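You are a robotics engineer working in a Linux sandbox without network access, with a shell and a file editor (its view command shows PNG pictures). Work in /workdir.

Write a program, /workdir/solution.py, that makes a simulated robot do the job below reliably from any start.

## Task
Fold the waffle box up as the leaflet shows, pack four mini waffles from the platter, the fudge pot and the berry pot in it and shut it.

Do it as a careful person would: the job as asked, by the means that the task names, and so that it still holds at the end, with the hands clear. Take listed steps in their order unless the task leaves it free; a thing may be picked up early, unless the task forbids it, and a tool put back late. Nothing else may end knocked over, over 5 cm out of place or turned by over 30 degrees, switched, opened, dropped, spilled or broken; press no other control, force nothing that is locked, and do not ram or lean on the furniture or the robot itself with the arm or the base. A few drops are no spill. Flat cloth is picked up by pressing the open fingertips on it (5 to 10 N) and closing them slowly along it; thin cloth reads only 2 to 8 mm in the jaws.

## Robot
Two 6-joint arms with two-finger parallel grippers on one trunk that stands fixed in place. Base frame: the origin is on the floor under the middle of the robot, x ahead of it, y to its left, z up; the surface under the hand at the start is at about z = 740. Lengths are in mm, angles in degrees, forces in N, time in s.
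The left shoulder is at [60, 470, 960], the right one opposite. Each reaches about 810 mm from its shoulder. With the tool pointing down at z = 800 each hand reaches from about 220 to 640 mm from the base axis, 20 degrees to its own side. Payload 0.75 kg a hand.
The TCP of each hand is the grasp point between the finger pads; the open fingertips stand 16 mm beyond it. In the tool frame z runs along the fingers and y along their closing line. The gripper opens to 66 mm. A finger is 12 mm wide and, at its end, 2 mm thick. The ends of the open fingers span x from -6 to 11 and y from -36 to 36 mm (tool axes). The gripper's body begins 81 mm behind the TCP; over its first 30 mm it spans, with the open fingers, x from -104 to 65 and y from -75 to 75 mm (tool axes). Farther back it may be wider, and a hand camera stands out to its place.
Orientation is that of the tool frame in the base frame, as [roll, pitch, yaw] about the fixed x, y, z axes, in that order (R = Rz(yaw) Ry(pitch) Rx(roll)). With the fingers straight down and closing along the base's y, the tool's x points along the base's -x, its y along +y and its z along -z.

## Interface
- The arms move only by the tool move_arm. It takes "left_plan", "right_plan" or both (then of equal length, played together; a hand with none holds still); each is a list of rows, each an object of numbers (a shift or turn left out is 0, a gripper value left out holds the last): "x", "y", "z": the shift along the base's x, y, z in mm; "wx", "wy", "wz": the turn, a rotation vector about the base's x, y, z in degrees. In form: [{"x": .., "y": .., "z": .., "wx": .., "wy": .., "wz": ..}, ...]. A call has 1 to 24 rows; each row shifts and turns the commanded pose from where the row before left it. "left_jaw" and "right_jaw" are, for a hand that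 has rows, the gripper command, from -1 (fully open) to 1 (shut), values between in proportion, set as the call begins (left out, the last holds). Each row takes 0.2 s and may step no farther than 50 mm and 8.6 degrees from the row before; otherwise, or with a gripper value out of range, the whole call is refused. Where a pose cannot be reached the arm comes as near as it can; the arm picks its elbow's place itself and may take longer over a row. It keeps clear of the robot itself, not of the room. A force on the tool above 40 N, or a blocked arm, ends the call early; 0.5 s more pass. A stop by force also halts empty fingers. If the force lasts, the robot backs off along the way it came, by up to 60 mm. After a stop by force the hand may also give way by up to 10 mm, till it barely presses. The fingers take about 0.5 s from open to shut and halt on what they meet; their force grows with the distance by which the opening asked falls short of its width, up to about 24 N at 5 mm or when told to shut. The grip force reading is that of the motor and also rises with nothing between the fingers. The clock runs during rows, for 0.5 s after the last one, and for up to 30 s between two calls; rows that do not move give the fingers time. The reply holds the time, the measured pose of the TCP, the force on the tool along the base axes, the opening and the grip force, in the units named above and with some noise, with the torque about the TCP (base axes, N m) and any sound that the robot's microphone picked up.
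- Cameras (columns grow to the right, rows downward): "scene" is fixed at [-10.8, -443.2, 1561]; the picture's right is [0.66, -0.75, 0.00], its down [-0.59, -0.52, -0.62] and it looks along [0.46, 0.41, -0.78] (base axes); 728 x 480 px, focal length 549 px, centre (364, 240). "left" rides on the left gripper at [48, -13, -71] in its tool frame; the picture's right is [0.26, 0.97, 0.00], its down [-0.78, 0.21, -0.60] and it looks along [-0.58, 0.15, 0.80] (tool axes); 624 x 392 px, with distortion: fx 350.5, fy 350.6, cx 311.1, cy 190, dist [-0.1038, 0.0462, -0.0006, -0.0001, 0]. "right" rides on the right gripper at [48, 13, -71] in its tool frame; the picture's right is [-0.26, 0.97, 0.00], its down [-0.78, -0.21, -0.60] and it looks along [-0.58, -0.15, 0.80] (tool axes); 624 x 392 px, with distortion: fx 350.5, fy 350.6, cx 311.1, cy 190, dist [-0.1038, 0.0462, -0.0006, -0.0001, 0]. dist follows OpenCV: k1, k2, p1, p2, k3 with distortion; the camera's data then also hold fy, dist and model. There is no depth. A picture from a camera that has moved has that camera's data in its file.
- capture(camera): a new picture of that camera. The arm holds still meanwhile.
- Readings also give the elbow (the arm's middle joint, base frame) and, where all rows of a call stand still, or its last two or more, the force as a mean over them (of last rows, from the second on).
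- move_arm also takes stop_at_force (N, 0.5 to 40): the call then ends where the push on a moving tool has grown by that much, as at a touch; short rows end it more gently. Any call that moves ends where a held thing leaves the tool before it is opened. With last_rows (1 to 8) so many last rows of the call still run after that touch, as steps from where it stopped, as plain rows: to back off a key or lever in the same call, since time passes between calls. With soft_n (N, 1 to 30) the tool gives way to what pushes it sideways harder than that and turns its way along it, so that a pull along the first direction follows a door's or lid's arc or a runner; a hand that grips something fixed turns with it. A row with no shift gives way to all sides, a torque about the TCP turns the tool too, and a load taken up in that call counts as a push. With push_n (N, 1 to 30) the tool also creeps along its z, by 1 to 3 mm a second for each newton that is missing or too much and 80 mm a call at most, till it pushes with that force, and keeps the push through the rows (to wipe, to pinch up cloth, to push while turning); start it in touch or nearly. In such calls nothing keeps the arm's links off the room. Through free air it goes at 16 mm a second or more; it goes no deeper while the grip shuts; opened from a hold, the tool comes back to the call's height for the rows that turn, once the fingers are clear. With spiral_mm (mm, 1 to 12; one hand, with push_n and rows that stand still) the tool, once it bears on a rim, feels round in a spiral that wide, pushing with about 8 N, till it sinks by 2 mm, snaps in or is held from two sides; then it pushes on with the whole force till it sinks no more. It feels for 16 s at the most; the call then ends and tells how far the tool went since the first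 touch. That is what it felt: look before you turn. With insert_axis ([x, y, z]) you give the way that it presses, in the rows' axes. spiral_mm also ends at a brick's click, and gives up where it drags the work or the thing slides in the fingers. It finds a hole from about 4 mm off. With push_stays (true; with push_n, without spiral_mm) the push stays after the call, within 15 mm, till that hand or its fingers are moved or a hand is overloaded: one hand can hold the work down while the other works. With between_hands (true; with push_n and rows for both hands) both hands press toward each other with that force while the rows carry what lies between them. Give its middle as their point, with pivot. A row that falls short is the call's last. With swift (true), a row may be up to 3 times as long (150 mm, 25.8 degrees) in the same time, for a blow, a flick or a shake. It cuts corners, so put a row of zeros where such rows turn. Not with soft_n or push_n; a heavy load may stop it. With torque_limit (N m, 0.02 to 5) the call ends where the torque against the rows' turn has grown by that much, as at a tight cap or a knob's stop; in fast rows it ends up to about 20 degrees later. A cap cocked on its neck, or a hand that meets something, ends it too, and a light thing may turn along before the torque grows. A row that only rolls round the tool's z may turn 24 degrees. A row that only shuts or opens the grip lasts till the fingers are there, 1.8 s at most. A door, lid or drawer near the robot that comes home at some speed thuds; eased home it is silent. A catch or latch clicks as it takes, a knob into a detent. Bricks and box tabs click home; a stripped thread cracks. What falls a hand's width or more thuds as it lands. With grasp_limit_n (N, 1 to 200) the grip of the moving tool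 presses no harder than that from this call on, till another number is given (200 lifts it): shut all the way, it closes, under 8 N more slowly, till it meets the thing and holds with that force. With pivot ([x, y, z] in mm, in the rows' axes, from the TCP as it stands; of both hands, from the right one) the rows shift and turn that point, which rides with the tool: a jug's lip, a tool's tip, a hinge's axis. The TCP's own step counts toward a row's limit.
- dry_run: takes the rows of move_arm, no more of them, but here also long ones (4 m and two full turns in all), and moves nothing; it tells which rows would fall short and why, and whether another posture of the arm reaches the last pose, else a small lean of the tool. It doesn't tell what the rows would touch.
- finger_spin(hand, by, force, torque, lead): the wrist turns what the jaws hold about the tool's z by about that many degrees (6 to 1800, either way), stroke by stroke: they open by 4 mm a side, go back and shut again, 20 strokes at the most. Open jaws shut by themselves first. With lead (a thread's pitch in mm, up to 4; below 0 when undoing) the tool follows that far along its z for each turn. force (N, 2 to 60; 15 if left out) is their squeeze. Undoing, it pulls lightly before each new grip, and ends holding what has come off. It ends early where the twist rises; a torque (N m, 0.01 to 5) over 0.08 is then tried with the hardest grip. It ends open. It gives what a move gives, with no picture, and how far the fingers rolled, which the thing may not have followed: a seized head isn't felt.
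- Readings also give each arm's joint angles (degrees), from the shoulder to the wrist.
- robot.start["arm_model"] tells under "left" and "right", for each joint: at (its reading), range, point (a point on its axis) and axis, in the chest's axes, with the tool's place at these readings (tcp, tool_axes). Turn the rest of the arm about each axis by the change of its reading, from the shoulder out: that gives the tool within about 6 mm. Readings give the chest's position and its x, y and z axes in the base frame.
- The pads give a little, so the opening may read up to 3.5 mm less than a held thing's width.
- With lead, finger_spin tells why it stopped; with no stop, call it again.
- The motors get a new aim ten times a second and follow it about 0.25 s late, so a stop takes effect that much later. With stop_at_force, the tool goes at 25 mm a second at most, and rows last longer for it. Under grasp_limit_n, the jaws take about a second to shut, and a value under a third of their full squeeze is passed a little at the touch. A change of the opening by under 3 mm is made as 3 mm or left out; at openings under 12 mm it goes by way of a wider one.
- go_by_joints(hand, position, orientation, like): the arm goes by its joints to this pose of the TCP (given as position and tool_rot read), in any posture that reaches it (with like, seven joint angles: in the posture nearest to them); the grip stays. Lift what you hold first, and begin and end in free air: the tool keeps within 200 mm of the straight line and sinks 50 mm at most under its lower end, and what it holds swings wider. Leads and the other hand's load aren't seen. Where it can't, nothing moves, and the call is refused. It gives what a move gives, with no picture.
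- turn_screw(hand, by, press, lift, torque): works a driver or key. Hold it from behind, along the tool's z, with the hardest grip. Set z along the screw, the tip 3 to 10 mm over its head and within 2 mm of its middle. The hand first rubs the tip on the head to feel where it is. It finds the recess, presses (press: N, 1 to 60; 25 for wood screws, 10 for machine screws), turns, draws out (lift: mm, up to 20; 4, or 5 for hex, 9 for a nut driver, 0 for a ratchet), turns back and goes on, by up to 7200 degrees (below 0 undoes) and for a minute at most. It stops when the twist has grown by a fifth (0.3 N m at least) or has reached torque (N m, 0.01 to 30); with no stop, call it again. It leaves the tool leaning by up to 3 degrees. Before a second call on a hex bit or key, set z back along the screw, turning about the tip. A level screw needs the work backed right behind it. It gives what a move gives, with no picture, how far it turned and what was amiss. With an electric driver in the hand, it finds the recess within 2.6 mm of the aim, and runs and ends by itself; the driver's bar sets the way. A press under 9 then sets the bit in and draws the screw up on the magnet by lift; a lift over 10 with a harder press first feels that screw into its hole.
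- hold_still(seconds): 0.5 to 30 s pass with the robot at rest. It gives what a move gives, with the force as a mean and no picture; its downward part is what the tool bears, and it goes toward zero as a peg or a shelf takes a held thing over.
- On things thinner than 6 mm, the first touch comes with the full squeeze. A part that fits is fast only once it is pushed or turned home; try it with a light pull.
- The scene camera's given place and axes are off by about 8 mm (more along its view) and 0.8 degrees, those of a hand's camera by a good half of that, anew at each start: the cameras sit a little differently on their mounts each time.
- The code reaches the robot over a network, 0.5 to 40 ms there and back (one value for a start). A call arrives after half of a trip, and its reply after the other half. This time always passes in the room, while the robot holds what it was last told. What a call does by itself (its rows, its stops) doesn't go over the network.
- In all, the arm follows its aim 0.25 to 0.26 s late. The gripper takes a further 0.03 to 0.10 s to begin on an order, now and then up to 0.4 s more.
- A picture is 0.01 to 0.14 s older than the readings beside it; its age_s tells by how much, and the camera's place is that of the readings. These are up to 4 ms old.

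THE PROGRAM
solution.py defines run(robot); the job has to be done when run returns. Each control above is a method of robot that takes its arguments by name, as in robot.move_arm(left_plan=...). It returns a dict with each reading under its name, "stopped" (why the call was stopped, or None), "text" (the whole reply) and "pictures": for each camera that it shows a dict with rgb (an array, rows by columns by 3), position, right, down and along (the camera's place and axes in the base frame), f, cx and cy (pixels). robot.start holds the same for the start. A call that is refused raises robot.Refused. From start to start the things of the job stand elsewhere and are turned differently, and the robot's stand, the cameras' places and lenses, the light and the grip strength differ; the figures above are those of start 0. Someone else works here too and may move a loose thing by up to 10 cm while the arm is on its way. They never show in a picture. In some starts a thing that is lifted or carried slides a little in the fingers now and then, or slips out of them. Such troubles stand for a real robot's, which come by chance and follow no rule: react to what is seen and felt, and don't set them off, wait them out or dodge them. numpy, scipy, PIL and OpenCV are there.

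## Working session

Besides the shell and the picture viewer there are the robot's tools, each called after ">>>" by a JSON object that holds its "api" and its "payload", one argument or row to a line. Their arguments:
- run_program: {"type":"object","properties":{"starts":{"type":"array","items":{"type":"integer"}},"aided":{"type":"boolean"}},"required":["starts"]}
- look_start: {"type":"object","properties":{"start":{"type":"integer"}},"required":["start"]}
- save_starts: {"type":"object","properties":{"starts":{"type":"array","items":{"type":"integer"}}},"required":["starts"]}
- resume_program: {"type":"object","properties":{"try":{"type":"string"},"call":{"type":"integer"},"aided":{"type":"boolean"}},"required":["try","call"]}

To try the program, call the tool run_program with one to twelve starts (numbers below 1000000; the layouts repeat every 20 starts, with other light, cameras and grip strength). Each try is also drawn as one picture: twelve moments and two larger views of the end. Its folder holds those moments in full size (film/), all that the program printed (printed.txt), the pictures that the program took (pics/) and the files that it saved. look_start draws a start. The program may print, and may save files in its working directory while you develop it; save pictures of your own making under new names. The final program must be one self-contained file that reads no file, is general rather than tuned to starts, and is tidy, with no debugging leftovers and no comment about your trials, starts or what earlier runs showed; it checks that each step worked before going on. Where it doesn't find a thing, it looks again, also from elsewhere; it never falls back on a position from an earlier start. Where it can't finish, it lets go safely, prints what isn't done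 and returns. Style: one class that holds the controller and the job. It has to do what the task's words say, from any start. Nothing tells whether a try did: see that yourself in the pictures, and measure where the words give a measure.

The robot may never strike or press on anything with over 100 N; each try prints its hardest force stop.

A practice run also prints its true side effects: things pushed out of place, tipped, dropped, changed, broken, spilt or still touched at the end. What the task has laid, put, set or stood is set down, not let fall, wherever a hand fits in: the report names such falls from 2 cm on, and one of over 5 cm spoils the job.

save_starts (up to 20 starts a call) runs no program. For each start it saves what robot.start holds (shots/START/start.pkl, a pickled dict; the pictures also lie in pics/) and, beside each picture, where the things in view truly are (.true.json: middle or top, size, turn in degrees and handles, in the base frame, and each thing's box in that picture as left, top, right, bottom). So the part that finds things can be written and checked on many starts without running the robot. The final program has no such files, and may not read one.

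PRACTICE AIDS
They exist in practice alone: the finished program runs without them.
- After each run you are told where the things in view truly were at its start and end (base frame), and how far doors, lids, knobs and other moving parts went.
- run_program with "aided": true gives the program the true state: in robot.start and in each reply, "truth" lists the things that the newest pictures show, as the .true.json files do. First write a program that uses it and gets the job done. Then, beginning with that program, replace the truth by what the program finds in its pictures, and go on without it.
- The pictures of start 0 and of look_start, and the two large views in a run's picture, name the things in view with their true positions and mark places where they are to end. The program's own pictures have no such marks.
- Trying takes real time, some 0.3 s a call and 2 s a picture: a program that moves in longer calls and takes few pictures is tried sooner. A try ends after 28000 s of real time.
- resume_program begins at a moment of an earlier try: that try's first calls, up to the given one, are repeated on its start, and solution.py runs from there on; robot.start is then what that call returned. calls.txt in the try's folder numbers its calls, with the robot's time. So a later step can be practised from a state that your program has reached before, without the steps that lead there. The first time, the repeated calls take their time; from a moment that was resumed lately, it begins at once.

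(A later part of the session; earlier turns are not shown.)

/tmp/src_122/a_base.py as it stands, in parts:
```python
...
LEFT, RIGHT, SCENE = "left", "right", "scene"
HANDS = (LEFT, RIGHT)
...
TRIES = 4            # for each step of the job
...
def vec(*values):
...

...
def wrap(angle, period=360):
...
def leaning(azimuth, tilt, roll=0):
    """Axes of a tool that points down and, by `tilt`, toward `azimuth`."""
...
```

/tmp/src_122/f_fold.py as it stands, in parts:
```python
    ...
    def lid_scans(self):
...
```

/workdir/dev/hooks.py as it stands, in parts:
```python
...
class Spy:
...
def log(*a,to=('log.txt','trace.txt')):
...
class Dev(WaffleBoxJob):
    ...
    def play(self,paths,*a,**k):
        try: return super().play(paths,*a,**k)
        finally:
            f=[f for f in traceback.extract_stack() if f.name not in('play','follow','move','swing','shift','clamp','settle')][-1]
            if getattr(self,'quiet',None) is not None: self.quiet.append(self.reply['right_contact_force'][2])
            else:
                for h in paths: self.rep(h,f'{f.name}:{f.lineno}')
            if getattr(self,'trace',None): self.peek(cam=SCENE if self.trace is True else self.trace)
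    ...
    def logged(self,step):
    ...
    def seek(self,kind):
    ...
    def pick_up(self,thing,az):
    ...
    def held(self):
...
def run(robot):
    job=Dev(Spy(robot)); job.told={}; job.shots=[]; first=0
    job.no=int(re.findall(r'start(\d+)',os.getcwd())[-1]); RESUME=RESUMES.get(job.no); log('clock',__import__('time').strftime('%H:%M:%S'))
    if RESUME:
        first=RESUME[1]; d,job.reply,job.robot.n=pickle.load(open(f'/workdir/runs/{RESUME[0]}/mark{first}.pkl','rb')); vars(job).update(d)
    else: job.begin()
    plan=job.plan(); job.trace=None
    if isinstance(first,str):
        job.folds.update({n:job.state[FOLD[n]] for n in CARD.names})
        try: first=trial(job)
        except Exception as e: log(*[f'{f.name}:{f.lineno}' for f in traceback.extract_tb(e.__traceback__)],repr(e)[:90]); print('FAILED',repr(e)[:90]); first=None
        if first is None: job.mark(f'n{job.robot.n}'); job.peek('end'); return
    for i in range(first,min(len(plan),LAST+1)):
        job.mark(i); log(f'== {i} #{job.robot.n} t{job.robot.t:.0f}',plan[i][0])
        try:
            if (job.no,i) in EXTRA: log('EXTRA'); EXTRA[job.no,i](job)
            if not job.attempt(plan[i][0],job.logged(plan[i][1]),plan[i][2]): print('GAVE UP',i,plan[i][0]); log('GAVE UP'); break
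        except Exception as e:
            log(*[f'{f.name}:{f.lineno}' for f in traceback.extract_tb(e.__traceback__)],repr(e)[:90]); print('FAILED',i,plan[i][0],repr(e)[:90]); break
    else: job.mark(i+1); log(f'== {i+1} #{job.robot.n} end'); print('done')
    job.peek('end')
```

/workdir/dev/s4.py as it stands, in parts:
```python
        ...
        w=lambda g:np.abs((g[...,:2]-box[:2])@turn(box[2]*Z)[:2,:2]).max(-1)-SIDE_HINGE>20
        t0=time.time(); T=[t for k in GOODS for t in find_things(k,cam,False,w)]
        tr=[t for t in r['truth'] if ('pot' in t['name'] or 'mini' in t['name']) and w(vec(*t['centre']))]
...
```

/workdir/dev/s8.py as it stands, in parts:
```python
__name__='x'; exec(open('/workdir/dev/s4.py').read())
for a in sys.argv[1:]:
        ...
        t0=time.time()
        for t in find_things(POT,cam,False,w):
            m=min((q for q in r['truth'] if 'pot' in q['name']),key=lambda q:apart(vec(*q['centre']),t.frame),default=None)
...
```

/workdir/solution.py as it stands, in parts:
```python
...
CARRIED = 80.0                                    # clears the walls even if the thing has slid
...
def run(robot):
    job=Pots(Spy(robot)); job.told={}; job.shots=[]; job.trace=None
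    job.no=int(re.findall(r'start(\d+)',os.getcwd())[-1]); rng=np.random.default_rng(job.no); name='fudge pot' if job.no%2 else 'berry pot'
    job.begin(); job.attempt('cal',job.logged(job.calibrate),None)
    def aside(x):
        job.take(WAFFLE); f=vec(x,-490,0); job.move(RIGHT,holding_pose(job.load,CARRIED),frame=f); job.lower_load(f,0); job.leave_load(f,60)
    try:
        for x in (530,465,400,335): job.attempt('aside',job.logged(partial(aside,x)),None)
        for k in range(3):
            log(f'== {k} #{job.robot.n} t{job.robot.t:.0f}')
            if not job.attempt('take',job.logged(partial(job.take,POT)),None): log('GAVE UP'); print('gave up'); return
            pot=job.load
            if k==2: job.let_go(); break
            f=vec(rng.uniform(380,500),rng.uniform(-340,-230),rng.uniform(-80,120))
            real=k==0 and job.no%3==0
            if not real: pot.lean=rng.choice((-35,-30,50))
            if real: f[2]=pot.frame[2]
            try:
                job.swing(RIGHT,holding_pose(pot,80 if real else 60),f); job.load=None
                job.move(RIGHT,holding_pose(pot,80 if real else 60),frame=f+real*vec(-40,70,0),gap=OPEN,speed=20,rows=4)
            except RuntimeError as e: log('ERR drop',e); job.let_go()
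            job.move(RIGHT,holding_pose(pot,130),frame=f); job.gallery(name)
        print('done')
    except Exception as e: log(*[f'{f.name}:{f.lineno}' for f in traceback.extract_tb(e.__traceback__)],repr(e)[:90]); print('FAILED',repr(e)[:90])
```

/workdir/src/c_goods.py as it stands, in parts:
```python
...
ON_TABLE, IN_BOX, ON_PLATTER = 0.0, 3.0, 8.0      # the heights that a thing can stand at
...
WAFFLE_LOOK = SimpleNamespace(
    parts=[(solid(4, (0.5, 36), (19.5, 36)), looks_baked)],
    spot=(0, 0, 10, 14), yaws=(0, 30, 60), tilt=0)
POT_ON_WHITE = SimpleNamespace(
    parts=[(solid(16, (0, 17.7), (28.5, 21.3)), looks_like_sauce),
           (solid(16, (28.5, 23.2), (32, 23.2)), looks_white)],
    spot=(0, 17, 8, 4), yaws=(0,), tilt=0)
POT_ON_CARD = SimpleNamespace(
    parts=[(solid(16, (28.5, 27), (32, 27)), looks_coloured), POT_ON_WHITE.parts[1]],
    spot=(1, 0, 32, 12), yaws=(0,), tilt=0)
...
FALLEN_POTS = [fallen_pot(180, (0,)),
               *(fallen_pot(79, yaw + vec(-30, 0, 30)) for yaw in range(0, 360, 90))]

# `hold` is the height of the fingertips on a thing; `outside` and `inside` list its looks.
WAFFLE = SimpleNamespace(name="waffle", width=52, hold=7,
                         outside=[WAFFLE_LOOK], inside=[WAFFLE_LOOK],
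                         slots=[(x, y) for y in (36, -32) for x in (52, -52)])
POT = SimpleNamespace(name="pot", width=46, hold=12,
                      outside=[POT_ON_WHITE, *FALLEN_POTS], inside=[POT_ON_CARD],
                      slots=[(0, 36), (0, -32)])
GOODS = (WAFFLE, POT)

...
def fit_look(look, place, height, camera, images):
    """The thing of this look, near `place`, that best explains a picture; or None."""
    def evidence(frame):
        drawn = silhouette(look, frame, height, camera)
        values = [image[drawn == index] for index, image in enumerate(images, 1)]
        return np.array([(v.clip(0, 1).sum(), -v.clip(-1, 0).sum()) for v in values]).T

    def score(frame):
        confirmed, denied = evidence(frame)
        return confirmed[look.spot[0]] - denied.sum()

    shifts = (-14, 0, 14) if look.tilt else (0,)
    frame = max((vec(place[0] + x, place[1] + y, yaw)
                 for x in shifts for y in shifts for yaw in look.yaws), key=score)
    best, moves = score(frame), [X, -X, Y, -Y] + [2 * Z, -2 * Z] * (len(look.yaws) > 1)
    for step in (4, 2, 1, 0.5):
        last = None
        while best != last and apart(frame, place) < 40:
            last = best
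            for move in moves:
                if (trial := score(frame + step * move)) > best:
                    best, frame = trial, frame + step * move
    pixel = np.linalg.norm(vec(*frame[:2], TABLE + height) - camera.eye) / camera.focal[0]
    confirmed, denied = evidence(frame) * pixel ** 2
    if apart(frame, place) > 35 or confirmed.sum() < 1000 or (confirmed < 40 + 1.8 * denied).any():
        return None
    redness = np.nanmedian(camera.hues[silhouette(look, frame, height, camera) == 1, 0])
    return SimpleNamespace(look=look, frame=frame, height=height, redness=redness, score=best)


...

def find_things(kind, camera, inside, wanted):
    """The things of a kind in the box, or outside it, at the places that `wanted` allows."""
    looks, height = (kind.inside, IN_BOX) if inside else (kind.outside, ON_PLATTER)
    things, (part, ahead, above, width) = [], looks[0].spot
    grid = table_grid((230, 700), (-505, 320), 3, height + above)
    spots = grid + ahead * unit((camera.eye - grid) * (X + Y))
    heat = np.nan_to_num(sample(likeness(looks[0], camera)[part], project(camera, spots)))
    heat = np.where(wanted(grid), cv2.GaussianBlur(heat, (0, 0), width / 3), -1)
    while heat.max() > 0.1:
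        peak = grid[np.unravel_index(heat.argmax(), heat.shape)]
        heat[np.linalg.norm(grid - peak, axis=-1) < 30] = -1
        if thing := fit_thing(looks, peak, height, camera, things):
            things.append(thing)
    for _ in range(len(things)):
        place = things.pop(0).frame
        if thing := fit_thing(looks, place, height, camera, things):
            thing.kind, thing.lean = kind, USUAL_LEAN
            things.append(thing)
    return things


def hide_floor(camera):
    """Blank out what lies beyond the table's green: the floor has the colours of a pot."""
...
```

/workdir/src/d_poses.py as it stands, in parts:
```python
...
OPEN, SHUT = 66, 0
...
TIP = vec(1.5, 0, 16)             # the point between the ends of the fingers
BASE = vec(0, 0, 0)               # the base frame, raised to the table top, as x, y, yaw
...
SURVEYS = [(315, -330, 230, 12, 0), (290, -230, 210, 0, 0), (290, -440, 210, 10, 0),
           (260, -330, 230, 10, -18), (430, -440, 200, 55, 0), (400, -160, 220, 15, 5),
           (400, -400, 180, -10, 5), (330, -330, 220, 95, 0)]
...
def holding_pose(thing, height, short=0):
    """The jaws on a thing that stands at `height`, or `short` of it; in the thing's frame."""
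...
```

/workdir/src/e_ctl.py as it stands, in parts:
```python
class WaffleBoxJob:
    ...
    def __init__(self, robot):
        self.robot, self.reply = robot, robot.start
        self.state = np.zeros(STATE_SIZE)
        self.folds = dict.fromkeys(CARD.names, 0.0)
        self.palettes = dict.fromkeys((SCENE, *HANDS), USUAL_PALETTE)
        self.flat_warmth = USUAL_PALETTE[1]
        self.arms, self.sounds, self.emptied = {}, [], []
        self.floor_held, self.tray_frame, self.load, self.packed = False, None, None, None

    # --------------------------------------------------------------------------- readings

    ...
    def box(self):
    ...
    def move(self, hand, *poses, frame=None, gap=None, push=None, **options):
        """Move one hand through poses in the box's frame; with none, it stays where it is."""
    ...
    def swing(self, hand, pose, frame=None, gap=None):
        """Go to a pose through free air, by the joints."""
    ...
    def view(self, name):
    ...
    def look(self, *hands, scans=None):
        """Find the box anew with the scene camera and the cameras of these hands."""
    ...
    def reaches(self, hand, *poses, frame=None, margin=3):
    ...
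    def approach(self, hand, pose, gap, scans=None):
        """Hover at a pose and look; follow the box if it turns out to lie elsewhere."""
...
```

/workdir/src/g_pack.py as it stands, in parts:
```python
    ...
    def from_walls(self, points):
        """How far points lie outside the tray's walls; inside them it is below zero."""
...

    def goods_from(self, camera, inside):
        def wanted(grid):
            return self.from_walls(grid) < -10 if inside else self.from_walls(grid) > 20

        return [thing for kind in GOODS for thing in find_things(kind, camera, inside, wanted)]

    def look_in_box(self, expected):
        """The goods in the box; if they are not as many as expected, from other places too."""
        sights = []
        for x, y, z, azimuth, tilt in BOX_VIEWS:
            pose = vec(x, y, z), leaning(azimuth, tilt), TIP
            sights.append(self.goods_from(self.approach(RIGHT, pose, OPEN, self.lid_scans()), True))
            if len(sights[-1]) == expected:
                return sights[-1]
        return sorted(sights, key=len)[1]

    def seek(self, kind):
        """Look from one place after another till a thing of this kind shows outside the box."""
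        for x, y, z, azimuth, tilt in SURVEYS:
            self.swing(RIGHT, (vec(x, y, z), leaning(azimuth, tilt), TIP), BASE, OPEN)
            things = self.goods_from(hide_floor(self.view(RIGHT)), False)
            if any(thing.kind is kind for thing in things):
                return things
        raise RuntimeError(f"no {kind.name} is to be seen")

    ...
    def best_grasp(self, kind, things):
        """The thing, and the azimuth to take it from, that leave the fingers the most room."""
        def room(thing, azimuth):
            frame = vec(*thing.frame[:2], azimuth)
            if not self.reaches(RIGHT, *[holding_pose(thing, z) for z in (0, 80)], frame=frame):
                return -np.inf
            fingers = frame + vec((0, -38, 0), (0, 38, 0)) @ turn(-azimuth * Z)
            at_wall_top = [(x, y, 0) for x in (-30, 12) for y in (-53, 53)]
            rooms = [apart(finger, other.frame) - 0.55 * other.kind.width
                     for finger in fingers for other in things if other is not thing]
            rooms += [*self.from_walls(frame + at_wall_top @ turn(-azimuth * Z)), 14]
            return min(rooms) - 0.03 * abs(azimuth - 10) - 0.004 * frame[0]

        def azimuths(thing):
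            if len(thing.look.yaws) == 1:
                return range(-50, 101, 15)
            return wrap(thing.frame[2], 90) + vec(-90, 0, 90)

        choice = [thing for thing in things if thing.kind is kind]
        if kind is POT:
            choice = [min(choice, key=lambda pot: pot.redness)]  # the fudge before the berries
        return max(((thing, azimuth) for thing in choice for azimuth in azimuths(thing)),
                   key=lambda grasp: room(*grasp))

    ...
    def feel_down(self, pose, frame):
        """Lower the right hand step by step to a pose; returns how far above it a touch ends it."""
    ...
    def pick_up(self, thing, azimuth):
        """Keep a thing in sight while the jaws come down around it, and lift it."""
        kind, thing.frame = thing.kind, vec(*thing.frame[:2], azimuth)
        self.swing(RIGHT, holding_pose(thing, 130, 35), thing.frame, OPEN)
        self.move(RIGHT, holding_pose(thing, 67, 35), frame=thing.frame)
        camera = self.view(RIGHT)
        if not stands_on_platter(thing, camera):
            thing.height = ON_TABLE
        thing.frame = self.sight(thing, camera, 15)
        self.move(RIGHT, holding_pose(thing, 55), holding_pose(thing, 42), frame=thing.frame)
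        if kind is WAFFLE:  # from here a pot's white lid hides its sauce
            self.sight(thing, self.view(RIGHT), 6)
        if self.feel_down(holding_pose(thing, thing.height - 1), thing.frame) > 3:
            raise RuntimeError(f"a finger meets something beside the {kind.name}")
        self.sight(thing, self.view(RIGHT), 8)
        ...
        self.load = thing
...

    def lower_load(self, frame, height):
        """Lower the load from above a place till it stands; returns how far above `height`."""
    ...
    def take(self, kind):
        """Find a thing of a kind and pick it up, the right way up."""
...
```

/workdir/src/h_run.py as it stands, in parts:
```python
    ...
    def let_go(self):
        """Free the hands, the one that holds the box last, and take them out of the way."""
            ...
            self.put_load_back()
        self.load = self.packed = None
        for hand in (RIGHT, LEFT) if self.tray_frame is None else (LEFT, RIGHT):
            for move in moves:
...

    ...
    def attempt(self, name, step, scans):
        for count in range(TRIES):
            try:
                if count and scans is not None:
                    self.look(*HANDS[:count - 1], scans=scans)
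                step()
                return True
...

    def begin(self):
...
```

```bash
cd /workdir; python3 - <<'E'
import re
def sub(f,a,b,n=1):
    s=open(f).read(); assert s.count(a)>=1,(f,a); assert n==0 or s.count(a)==n,(f,a,s.count(a)); open(f,'w').write(s.replace(a,b))
c='src/c_goods.py'
sub(c,'''# `hold` is the height of the fingertips on a thing; `outside` and `inside` list its looks.
WAFFLE = SimpleNamespace(name="waffle", width=52, hold=7,
                         outside=[WAFFLE_LOOK], inside=[WAFFLE_LOOK],
                         slots=[(x, y) for y in (36, -32) for x in (52, -52)])
POT = SimpleNamespace(name="pot", width=46, hold=12,
                      outside=[POT_ON_WHITE, *FALLEN_POTS], inside=[POT_ON_CARD],
                      slots=[(0, 36), (0, -32)])
''','''# `hold` is the height of the fingertips on a thing; then come its looks and its slots in the box.
WAFFLE = SimpleNamespace(name="waffle", width=52, hold=7,
                         outside=WAFFLE_LOOK, inside=WAFFLE_LOOK, fallen=[],
                         slots=[(x, y) for y in (36, -32) for x in (52, -52)])
POT = SimpleNamespace(name="pot", width=46, hold=12,
                      outside=POT_ON_WHITE, inside=POT_ON_CARD, fallen=FALLEN_POTS,
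                      slots=[(0, 36), (0, -32)])
''')
sub(c,'''def find_things(kind, camera, inside, wanted):
    """The things of a kind in the box, or outside it, at the places that `wanted` allows."""
    looks, height = (kind.inside, IN_BOX) if inside else (kind.outside, ON_PLATTER)
''','''def find_things(kind, looks, height, camera, wanted):
    """The things of a kind that have one of these looks, at the places that `wanted` allows."""
''')
sub(c,'''    return SimpleNamespace(look=look, frame=frame, height=height, redness=redness, score=best)
''','''    if look.tilt and redness < -0.1:  # a shaded white face, not sauce
        return None
    return SimpleNamespace(look=look, frame=frame, height=height, redness=redness, score=best)
''')
g='src/g_pack.py'
sub(g,'''    def goods_from(self, camera, inside):
        def wanted(grid):
            return self.from_walls(grid) < -10 if inside else self.from_walls(grid) > 20

        return [thing for kind in GOODS for thing in find_things(kind, camera, inside, wanted)]
''','''    def goods_inside(self, camera):
        return [thing for kind in GOODS for thing in find_things(
            kind, [kind.inside], IN_BOX, camera, lambda grid: self.from_walls(grid) < -10)]

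    def goods_outside(self, camera):
        return [thing for kind in GOODS for thing in find_things(
            kind, [kind.outside] + kind.fallen * self.may_have_fallen, ON_PLATTER,
            hide_floor(camera), lambda grid: self.from_walls(grid) > 20)]
''')
sub(g,"self.goods_from(self.approach(RIGHT, pose, OPEN, self.lid_scans()), True))","self.goods_inside(self.approach(RIGHT, pose, OPEN, self.lid_scans())))")
sub(g,'''        for x, y, z, azimuth, tilt in SURVEYS:
''','''        for x, y, z, azimuth, tilt in np.roll(SURVEYS, min(0, 1 - self.failures), 0):
''')
sub(g,"self.goods_from(hide_floor(self.view(RIGHT)), False)","self.goods_outside(self.view(RIGHT))")
sub(g,'''        if kind is POT:
            choice = [min(choice, key=lambda pot: pot.redness)]  # the fudge before the berries
''','''        if kind is POT:  # one that stands first, and the fudge before the berries
            choice = [min(choice, key=lambda pot: (pot.look.tilt, pot.redness))]
''')
sub(g,'''        if self.feel_down(holding_pose(thing, thing.height - 1), thing.frame) > 3:
''','''        over_platter = max(thing.height, ON_PLATTER - 4)
        if self.feel_down(holding_pose(thing, over_platter - 1), thing.frame) > 3:
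''')
e='src/e_ctl.py'
sub(e,'''        self.floor_held, self.tray_frame, self.load, self.packed = False, None, None, None
''','''        self.floor_held, self.tray_frame, self.load, self.packed = False, None, None, None
        self.failures, self.may_have_fallen = 0, False
''')
h='src/h_run.py'
sub(h,'''        self.load = self.packed = None
''','''        self.may_have_fallen |= bool(self.load)
        self.load = self.packed = None
''')
sub(h,'''        for count in range(TRIES):
            try:
                if count and scans is not None:
                    self.look(*HANDS[:count - 1], scans=scans)
''','''        for self.failures in range(TRIES):
            try:
                if self.failures and scans is not None:
                    self.look(*HANDS[:self.failures - 1], scans=scans)
''')
E
grep -n "TRIES" src/*.py; grep -n "HANDS =" src/*.py; grep -n "def leave_tray_at" -A32 src/f_fold.py; grep -n "def lid_scans" -A6 src/f_fold.py; sed -n 1,30p src/a_base.py
```

```text
src/a_base.py:21:TRIES = 4            # for each step of the job
src/h_run.py:52:        for self.failures in range(TRIES):
src/a_base.py:18:HANDS = (LEFT, RIGHT)
110:    def leave_tray_at(self, goal):
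111-        if self.tray_frame is not None or not self.is_at(goal, 25, 10):
112-            self.bring_tray(goal)
113-            self.move(RIGHT, push=0 * Z, rows=2)
114-            self.move(RIGHT, gap=32, rows=3)
115-            self.move(RIGHT, tray_pose(100), frame=self.tray_frame)
116-            self.tray_frame = None
117-
118-    # --------------------------------------------------------------------------- folding
119-
120-    def crease(self, hand, panel, hinge, out, length, angle, squeezes):
121-        """Pinch a flat panel, which is too thin to be taken hold of, till it stands at `angle`."""
122-        for squeeze in squeezes:
123-            if self.folds[panel] < angle:
124-                self.pinch_up(hand, panel, hinge, out, length, squeeze)
125-        if self.folds[panel] < angle - 4:
126-            raise RuntimeError(f"the {panel} does not lift off the table")
127-
128-    def pinch_up(self, hand, panel, hinge, out, length, squeeze):
129-        """Press one fingertip down inside a hinge and lift the panel's edge with the other.
130-
131-        The edge hangs on the outer pad by friction; beyond 10 N, the squeeze on it comes from
132-        pulling the hand inward."""
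133-        grip, pull = min(10, squeeze), 2 * max(0, squeeze - 10)
134-        level, tilt = -2.6, 37
135-        inside = 8.5 if self.folds[panel] < 14 or length > WALL else 6
136-        landing = min(inside, 60 - length)
137-
138-        def pose(height, angle, gap, inside=inside):
139-            return pinch_pose(hinge, out, inside, height, angle, gap)
140-
141-        self.move(hand, pose(9, level, OPEN, landing), gap=OPEN)
142-        self.settle(hand)
107:    def lid_scans(self):
108-        return {"back wall": (0, 92)} if self.folds["back wall"] > 0 else {}
109-
110-    def leave_tray_at(self, goal):
111-        if self.tray_frame is not None or not self.is_at(goal, 25, 10):
112-            self.bring_tray(goal)
113-            self.move(RIGHT, push=0 * Z, rows=2)
"""Fold the waffle box, pack four waffles and two pots in it, and shut it.

Lengths are in mm, angles in degrees, forces in N. Places are given in the box's frame unless
said otherwise: its origin lies on the table under the middle of the box's floor, y runs toward
the lid and x away from the robot. A pose is (place, axes, tip): the point `tip` of the tool is
at `place` and the tool's axes are the columns of `axes`.
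"""
import re
from contextlib import suppress
from functools import partial
from types import SimpleNamespace

import cv2
import numpy as np
from scipy.spatial.transform import Rotation

LEFT, RIGHT, SCENE = "left", "right", "scene"
HANDS = (LEFT, RIGHT)
TABLE = 740.0        # height of the table top
TABLE_EDGE = 290.0   # from this x on there is table under the work
TRIES = 4            # for each step of the job
X, Y, Z = np.eye(3)


# ------------------------------------------------------------------------------ geometry

def vec(*values):
    return np.array(values, float)
```

```bash
cd /workdir; python3 - <<'E'
def sub(f,a,b,n=1):
    s=open(f).read(); assert s.count(a)>=1,(f,a); assert n==0 or s.count(a)==n,(f,a,s.count(a)); open(f,'w').write(s.replace(a,b))
h='src/h_run.py'
sub(h,'''        for self.failures in range(TRIES):
            try:
                if self.failures and scans is not None:
                    self.look(*HANDS[:self.failures - 1], scans=scans)
''','''        for count in range(TRIES):
            self.failures = count
            try:
                if count and scans is not None:
                    self.look(*HANDS[:count - 1], scans=scans)
''')
sub('src/a_base.py','TRIES = 4   ','TRIES = 6   ')
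for f in ('dev/s4.py','dev/s5.py','dev/s8.py'):
    s=open(f).read().replace('find_things(k,cam,False,w)','find_things(k,[k.outside]+k.fallen,8,cam,w)').replace('find_things(POT,cam,False,w)','find_things(POT,[POT.outside]+POT.fallen,8,cam,w)'); open(f,'w').write(s)
E
cat > dev/extra.py <<'E'
EXTRA={}
class Pots(Dev):
    def goods_outside(self,camera):
        return [t for t in super().goods_outside(camera) if t.frame[1]>-455]
    def in_box_frame(self,p): return p[...,:2]-self.box[:2]
    def tell(self,tag):
        x,y,z,az,t=SURVEYS[0]; self.swing(RIGHT,(vec(x,y,z),leaning(az,t),TIP),BASE,OPEN); self.view(RIGHT)
        T=[t for t in self.robot.things if 'pot' in t['name'] and t['centre'][1]>-455]
        log('  '+tag,*[(t['centre'],t['yaw'],t['tilt']) for t in T]); return T
    def leave_load(self,frame,gap):
        self.robot.capture(camera=RIGHT); log('    before release',self.held()); super().leave_load(frame,gap)
def run(robot):
    job=Pots(Spy(robot)); job.told={}; job.shots=[]; job.trace=None
    job.no=int(re.findall(r'start(\d+)',os.getcwd())[-1]); rng=np.random.default_rng(job.no)
    job.begin(); job.attempt('cal',job.logged(job.calibrate),None)
    def aside(kind,x):
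        job.take(kind); f=vec(x,-490,0); job.move(RIGHT,holding_pose(job.load,CARRIED),frame=f); job.lower_load(f,0); job.leave_load(f,60)
    def lay(pot,f):
        pot.lean=-30; job.pick_up(pot,-45); pot.lean=45
        job.move(RIGHT,holding_pose(pot,CARRIED),frame=pot.frame,spin=4)
        for az in (f[2],f[2]/2,0,-45):
            f[2]=az
            if job.reaches(RIGHT,holding_pose(pot,80),holding_pose(pot,5),frame=f): break
        job.swing(RIGHT,holding_pose(pot,CARRIED),f); log('  lay',f,job.lower_load(f,8)); job.leave_load(f,OPEN)
    try:
        for kind,x in ((WAFFLE,560),(WAFFLE,500),(WAFFLE,440),(WAFFLE,380),(POT,320)): job.attempt('aside',job.logged(partial(aside,kind,x)),None)
        job.may_have_fallen=True
        for k in range(3):
            log(f'== {k} #{job.robot.n} t{job.robot.t:.0f}')
            if not job.attempt('take',job.logged(partial(job.take,POT)),None): log('GAVE UP'); print('gave up'); return
            job.robot.capture(camera=RIGHT); log('  TAKEN',job.held())
            if k==2: job.let_go(); break
            pot=job.load; f=vec(*job.emptied[0].frame[:2],0); job.swing(RIGHT,holding_pose(pot,CARRIED),f); job.lower_load(f,8); job.leave_load(f,OPEN); pot.frame=f; pot.height=8
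            try:
                if k==1 and job.no%2:
                    lay(pot,vec(*f[:2],-45)); job.tell('HALF'); pot=next(t for t in job.seek(POT) if t.kind is POT)
                    lid=pot.frame[2]; pot.lean=-30; job.pick_up(pot,wrap(lid-180)); pot.lean=45
                    job.move(RIGHT,holding_pose(pot,CARRIED),frame=pot.frame,spin=4); job.lower_load(pot.frame,8); job.leave_load(pot.frame,OPEN)
                else: lay(pot,vec(rng.uniform(390,480),rng.uniform(-350,-260),rng.uniform(-90,90)))
            except RuntimeError as e: log('ERR lay',*[f'{f.name}:{f.lineno}' for f in traceback.extract_tb(e.__traceback__)],str(e)[:80]); job.let_go()
            job.tell('LAID')
        print('done')
    except Exception as e: log(*[f'{f.name}:{f.lineno}' for f in traceback.extract_tb(e.__traceback__)],repr(e)[:90]); print('FAILED',repr(e)[:90])
E
python3 dev/build.py dev
```

```text
2005 lines
```

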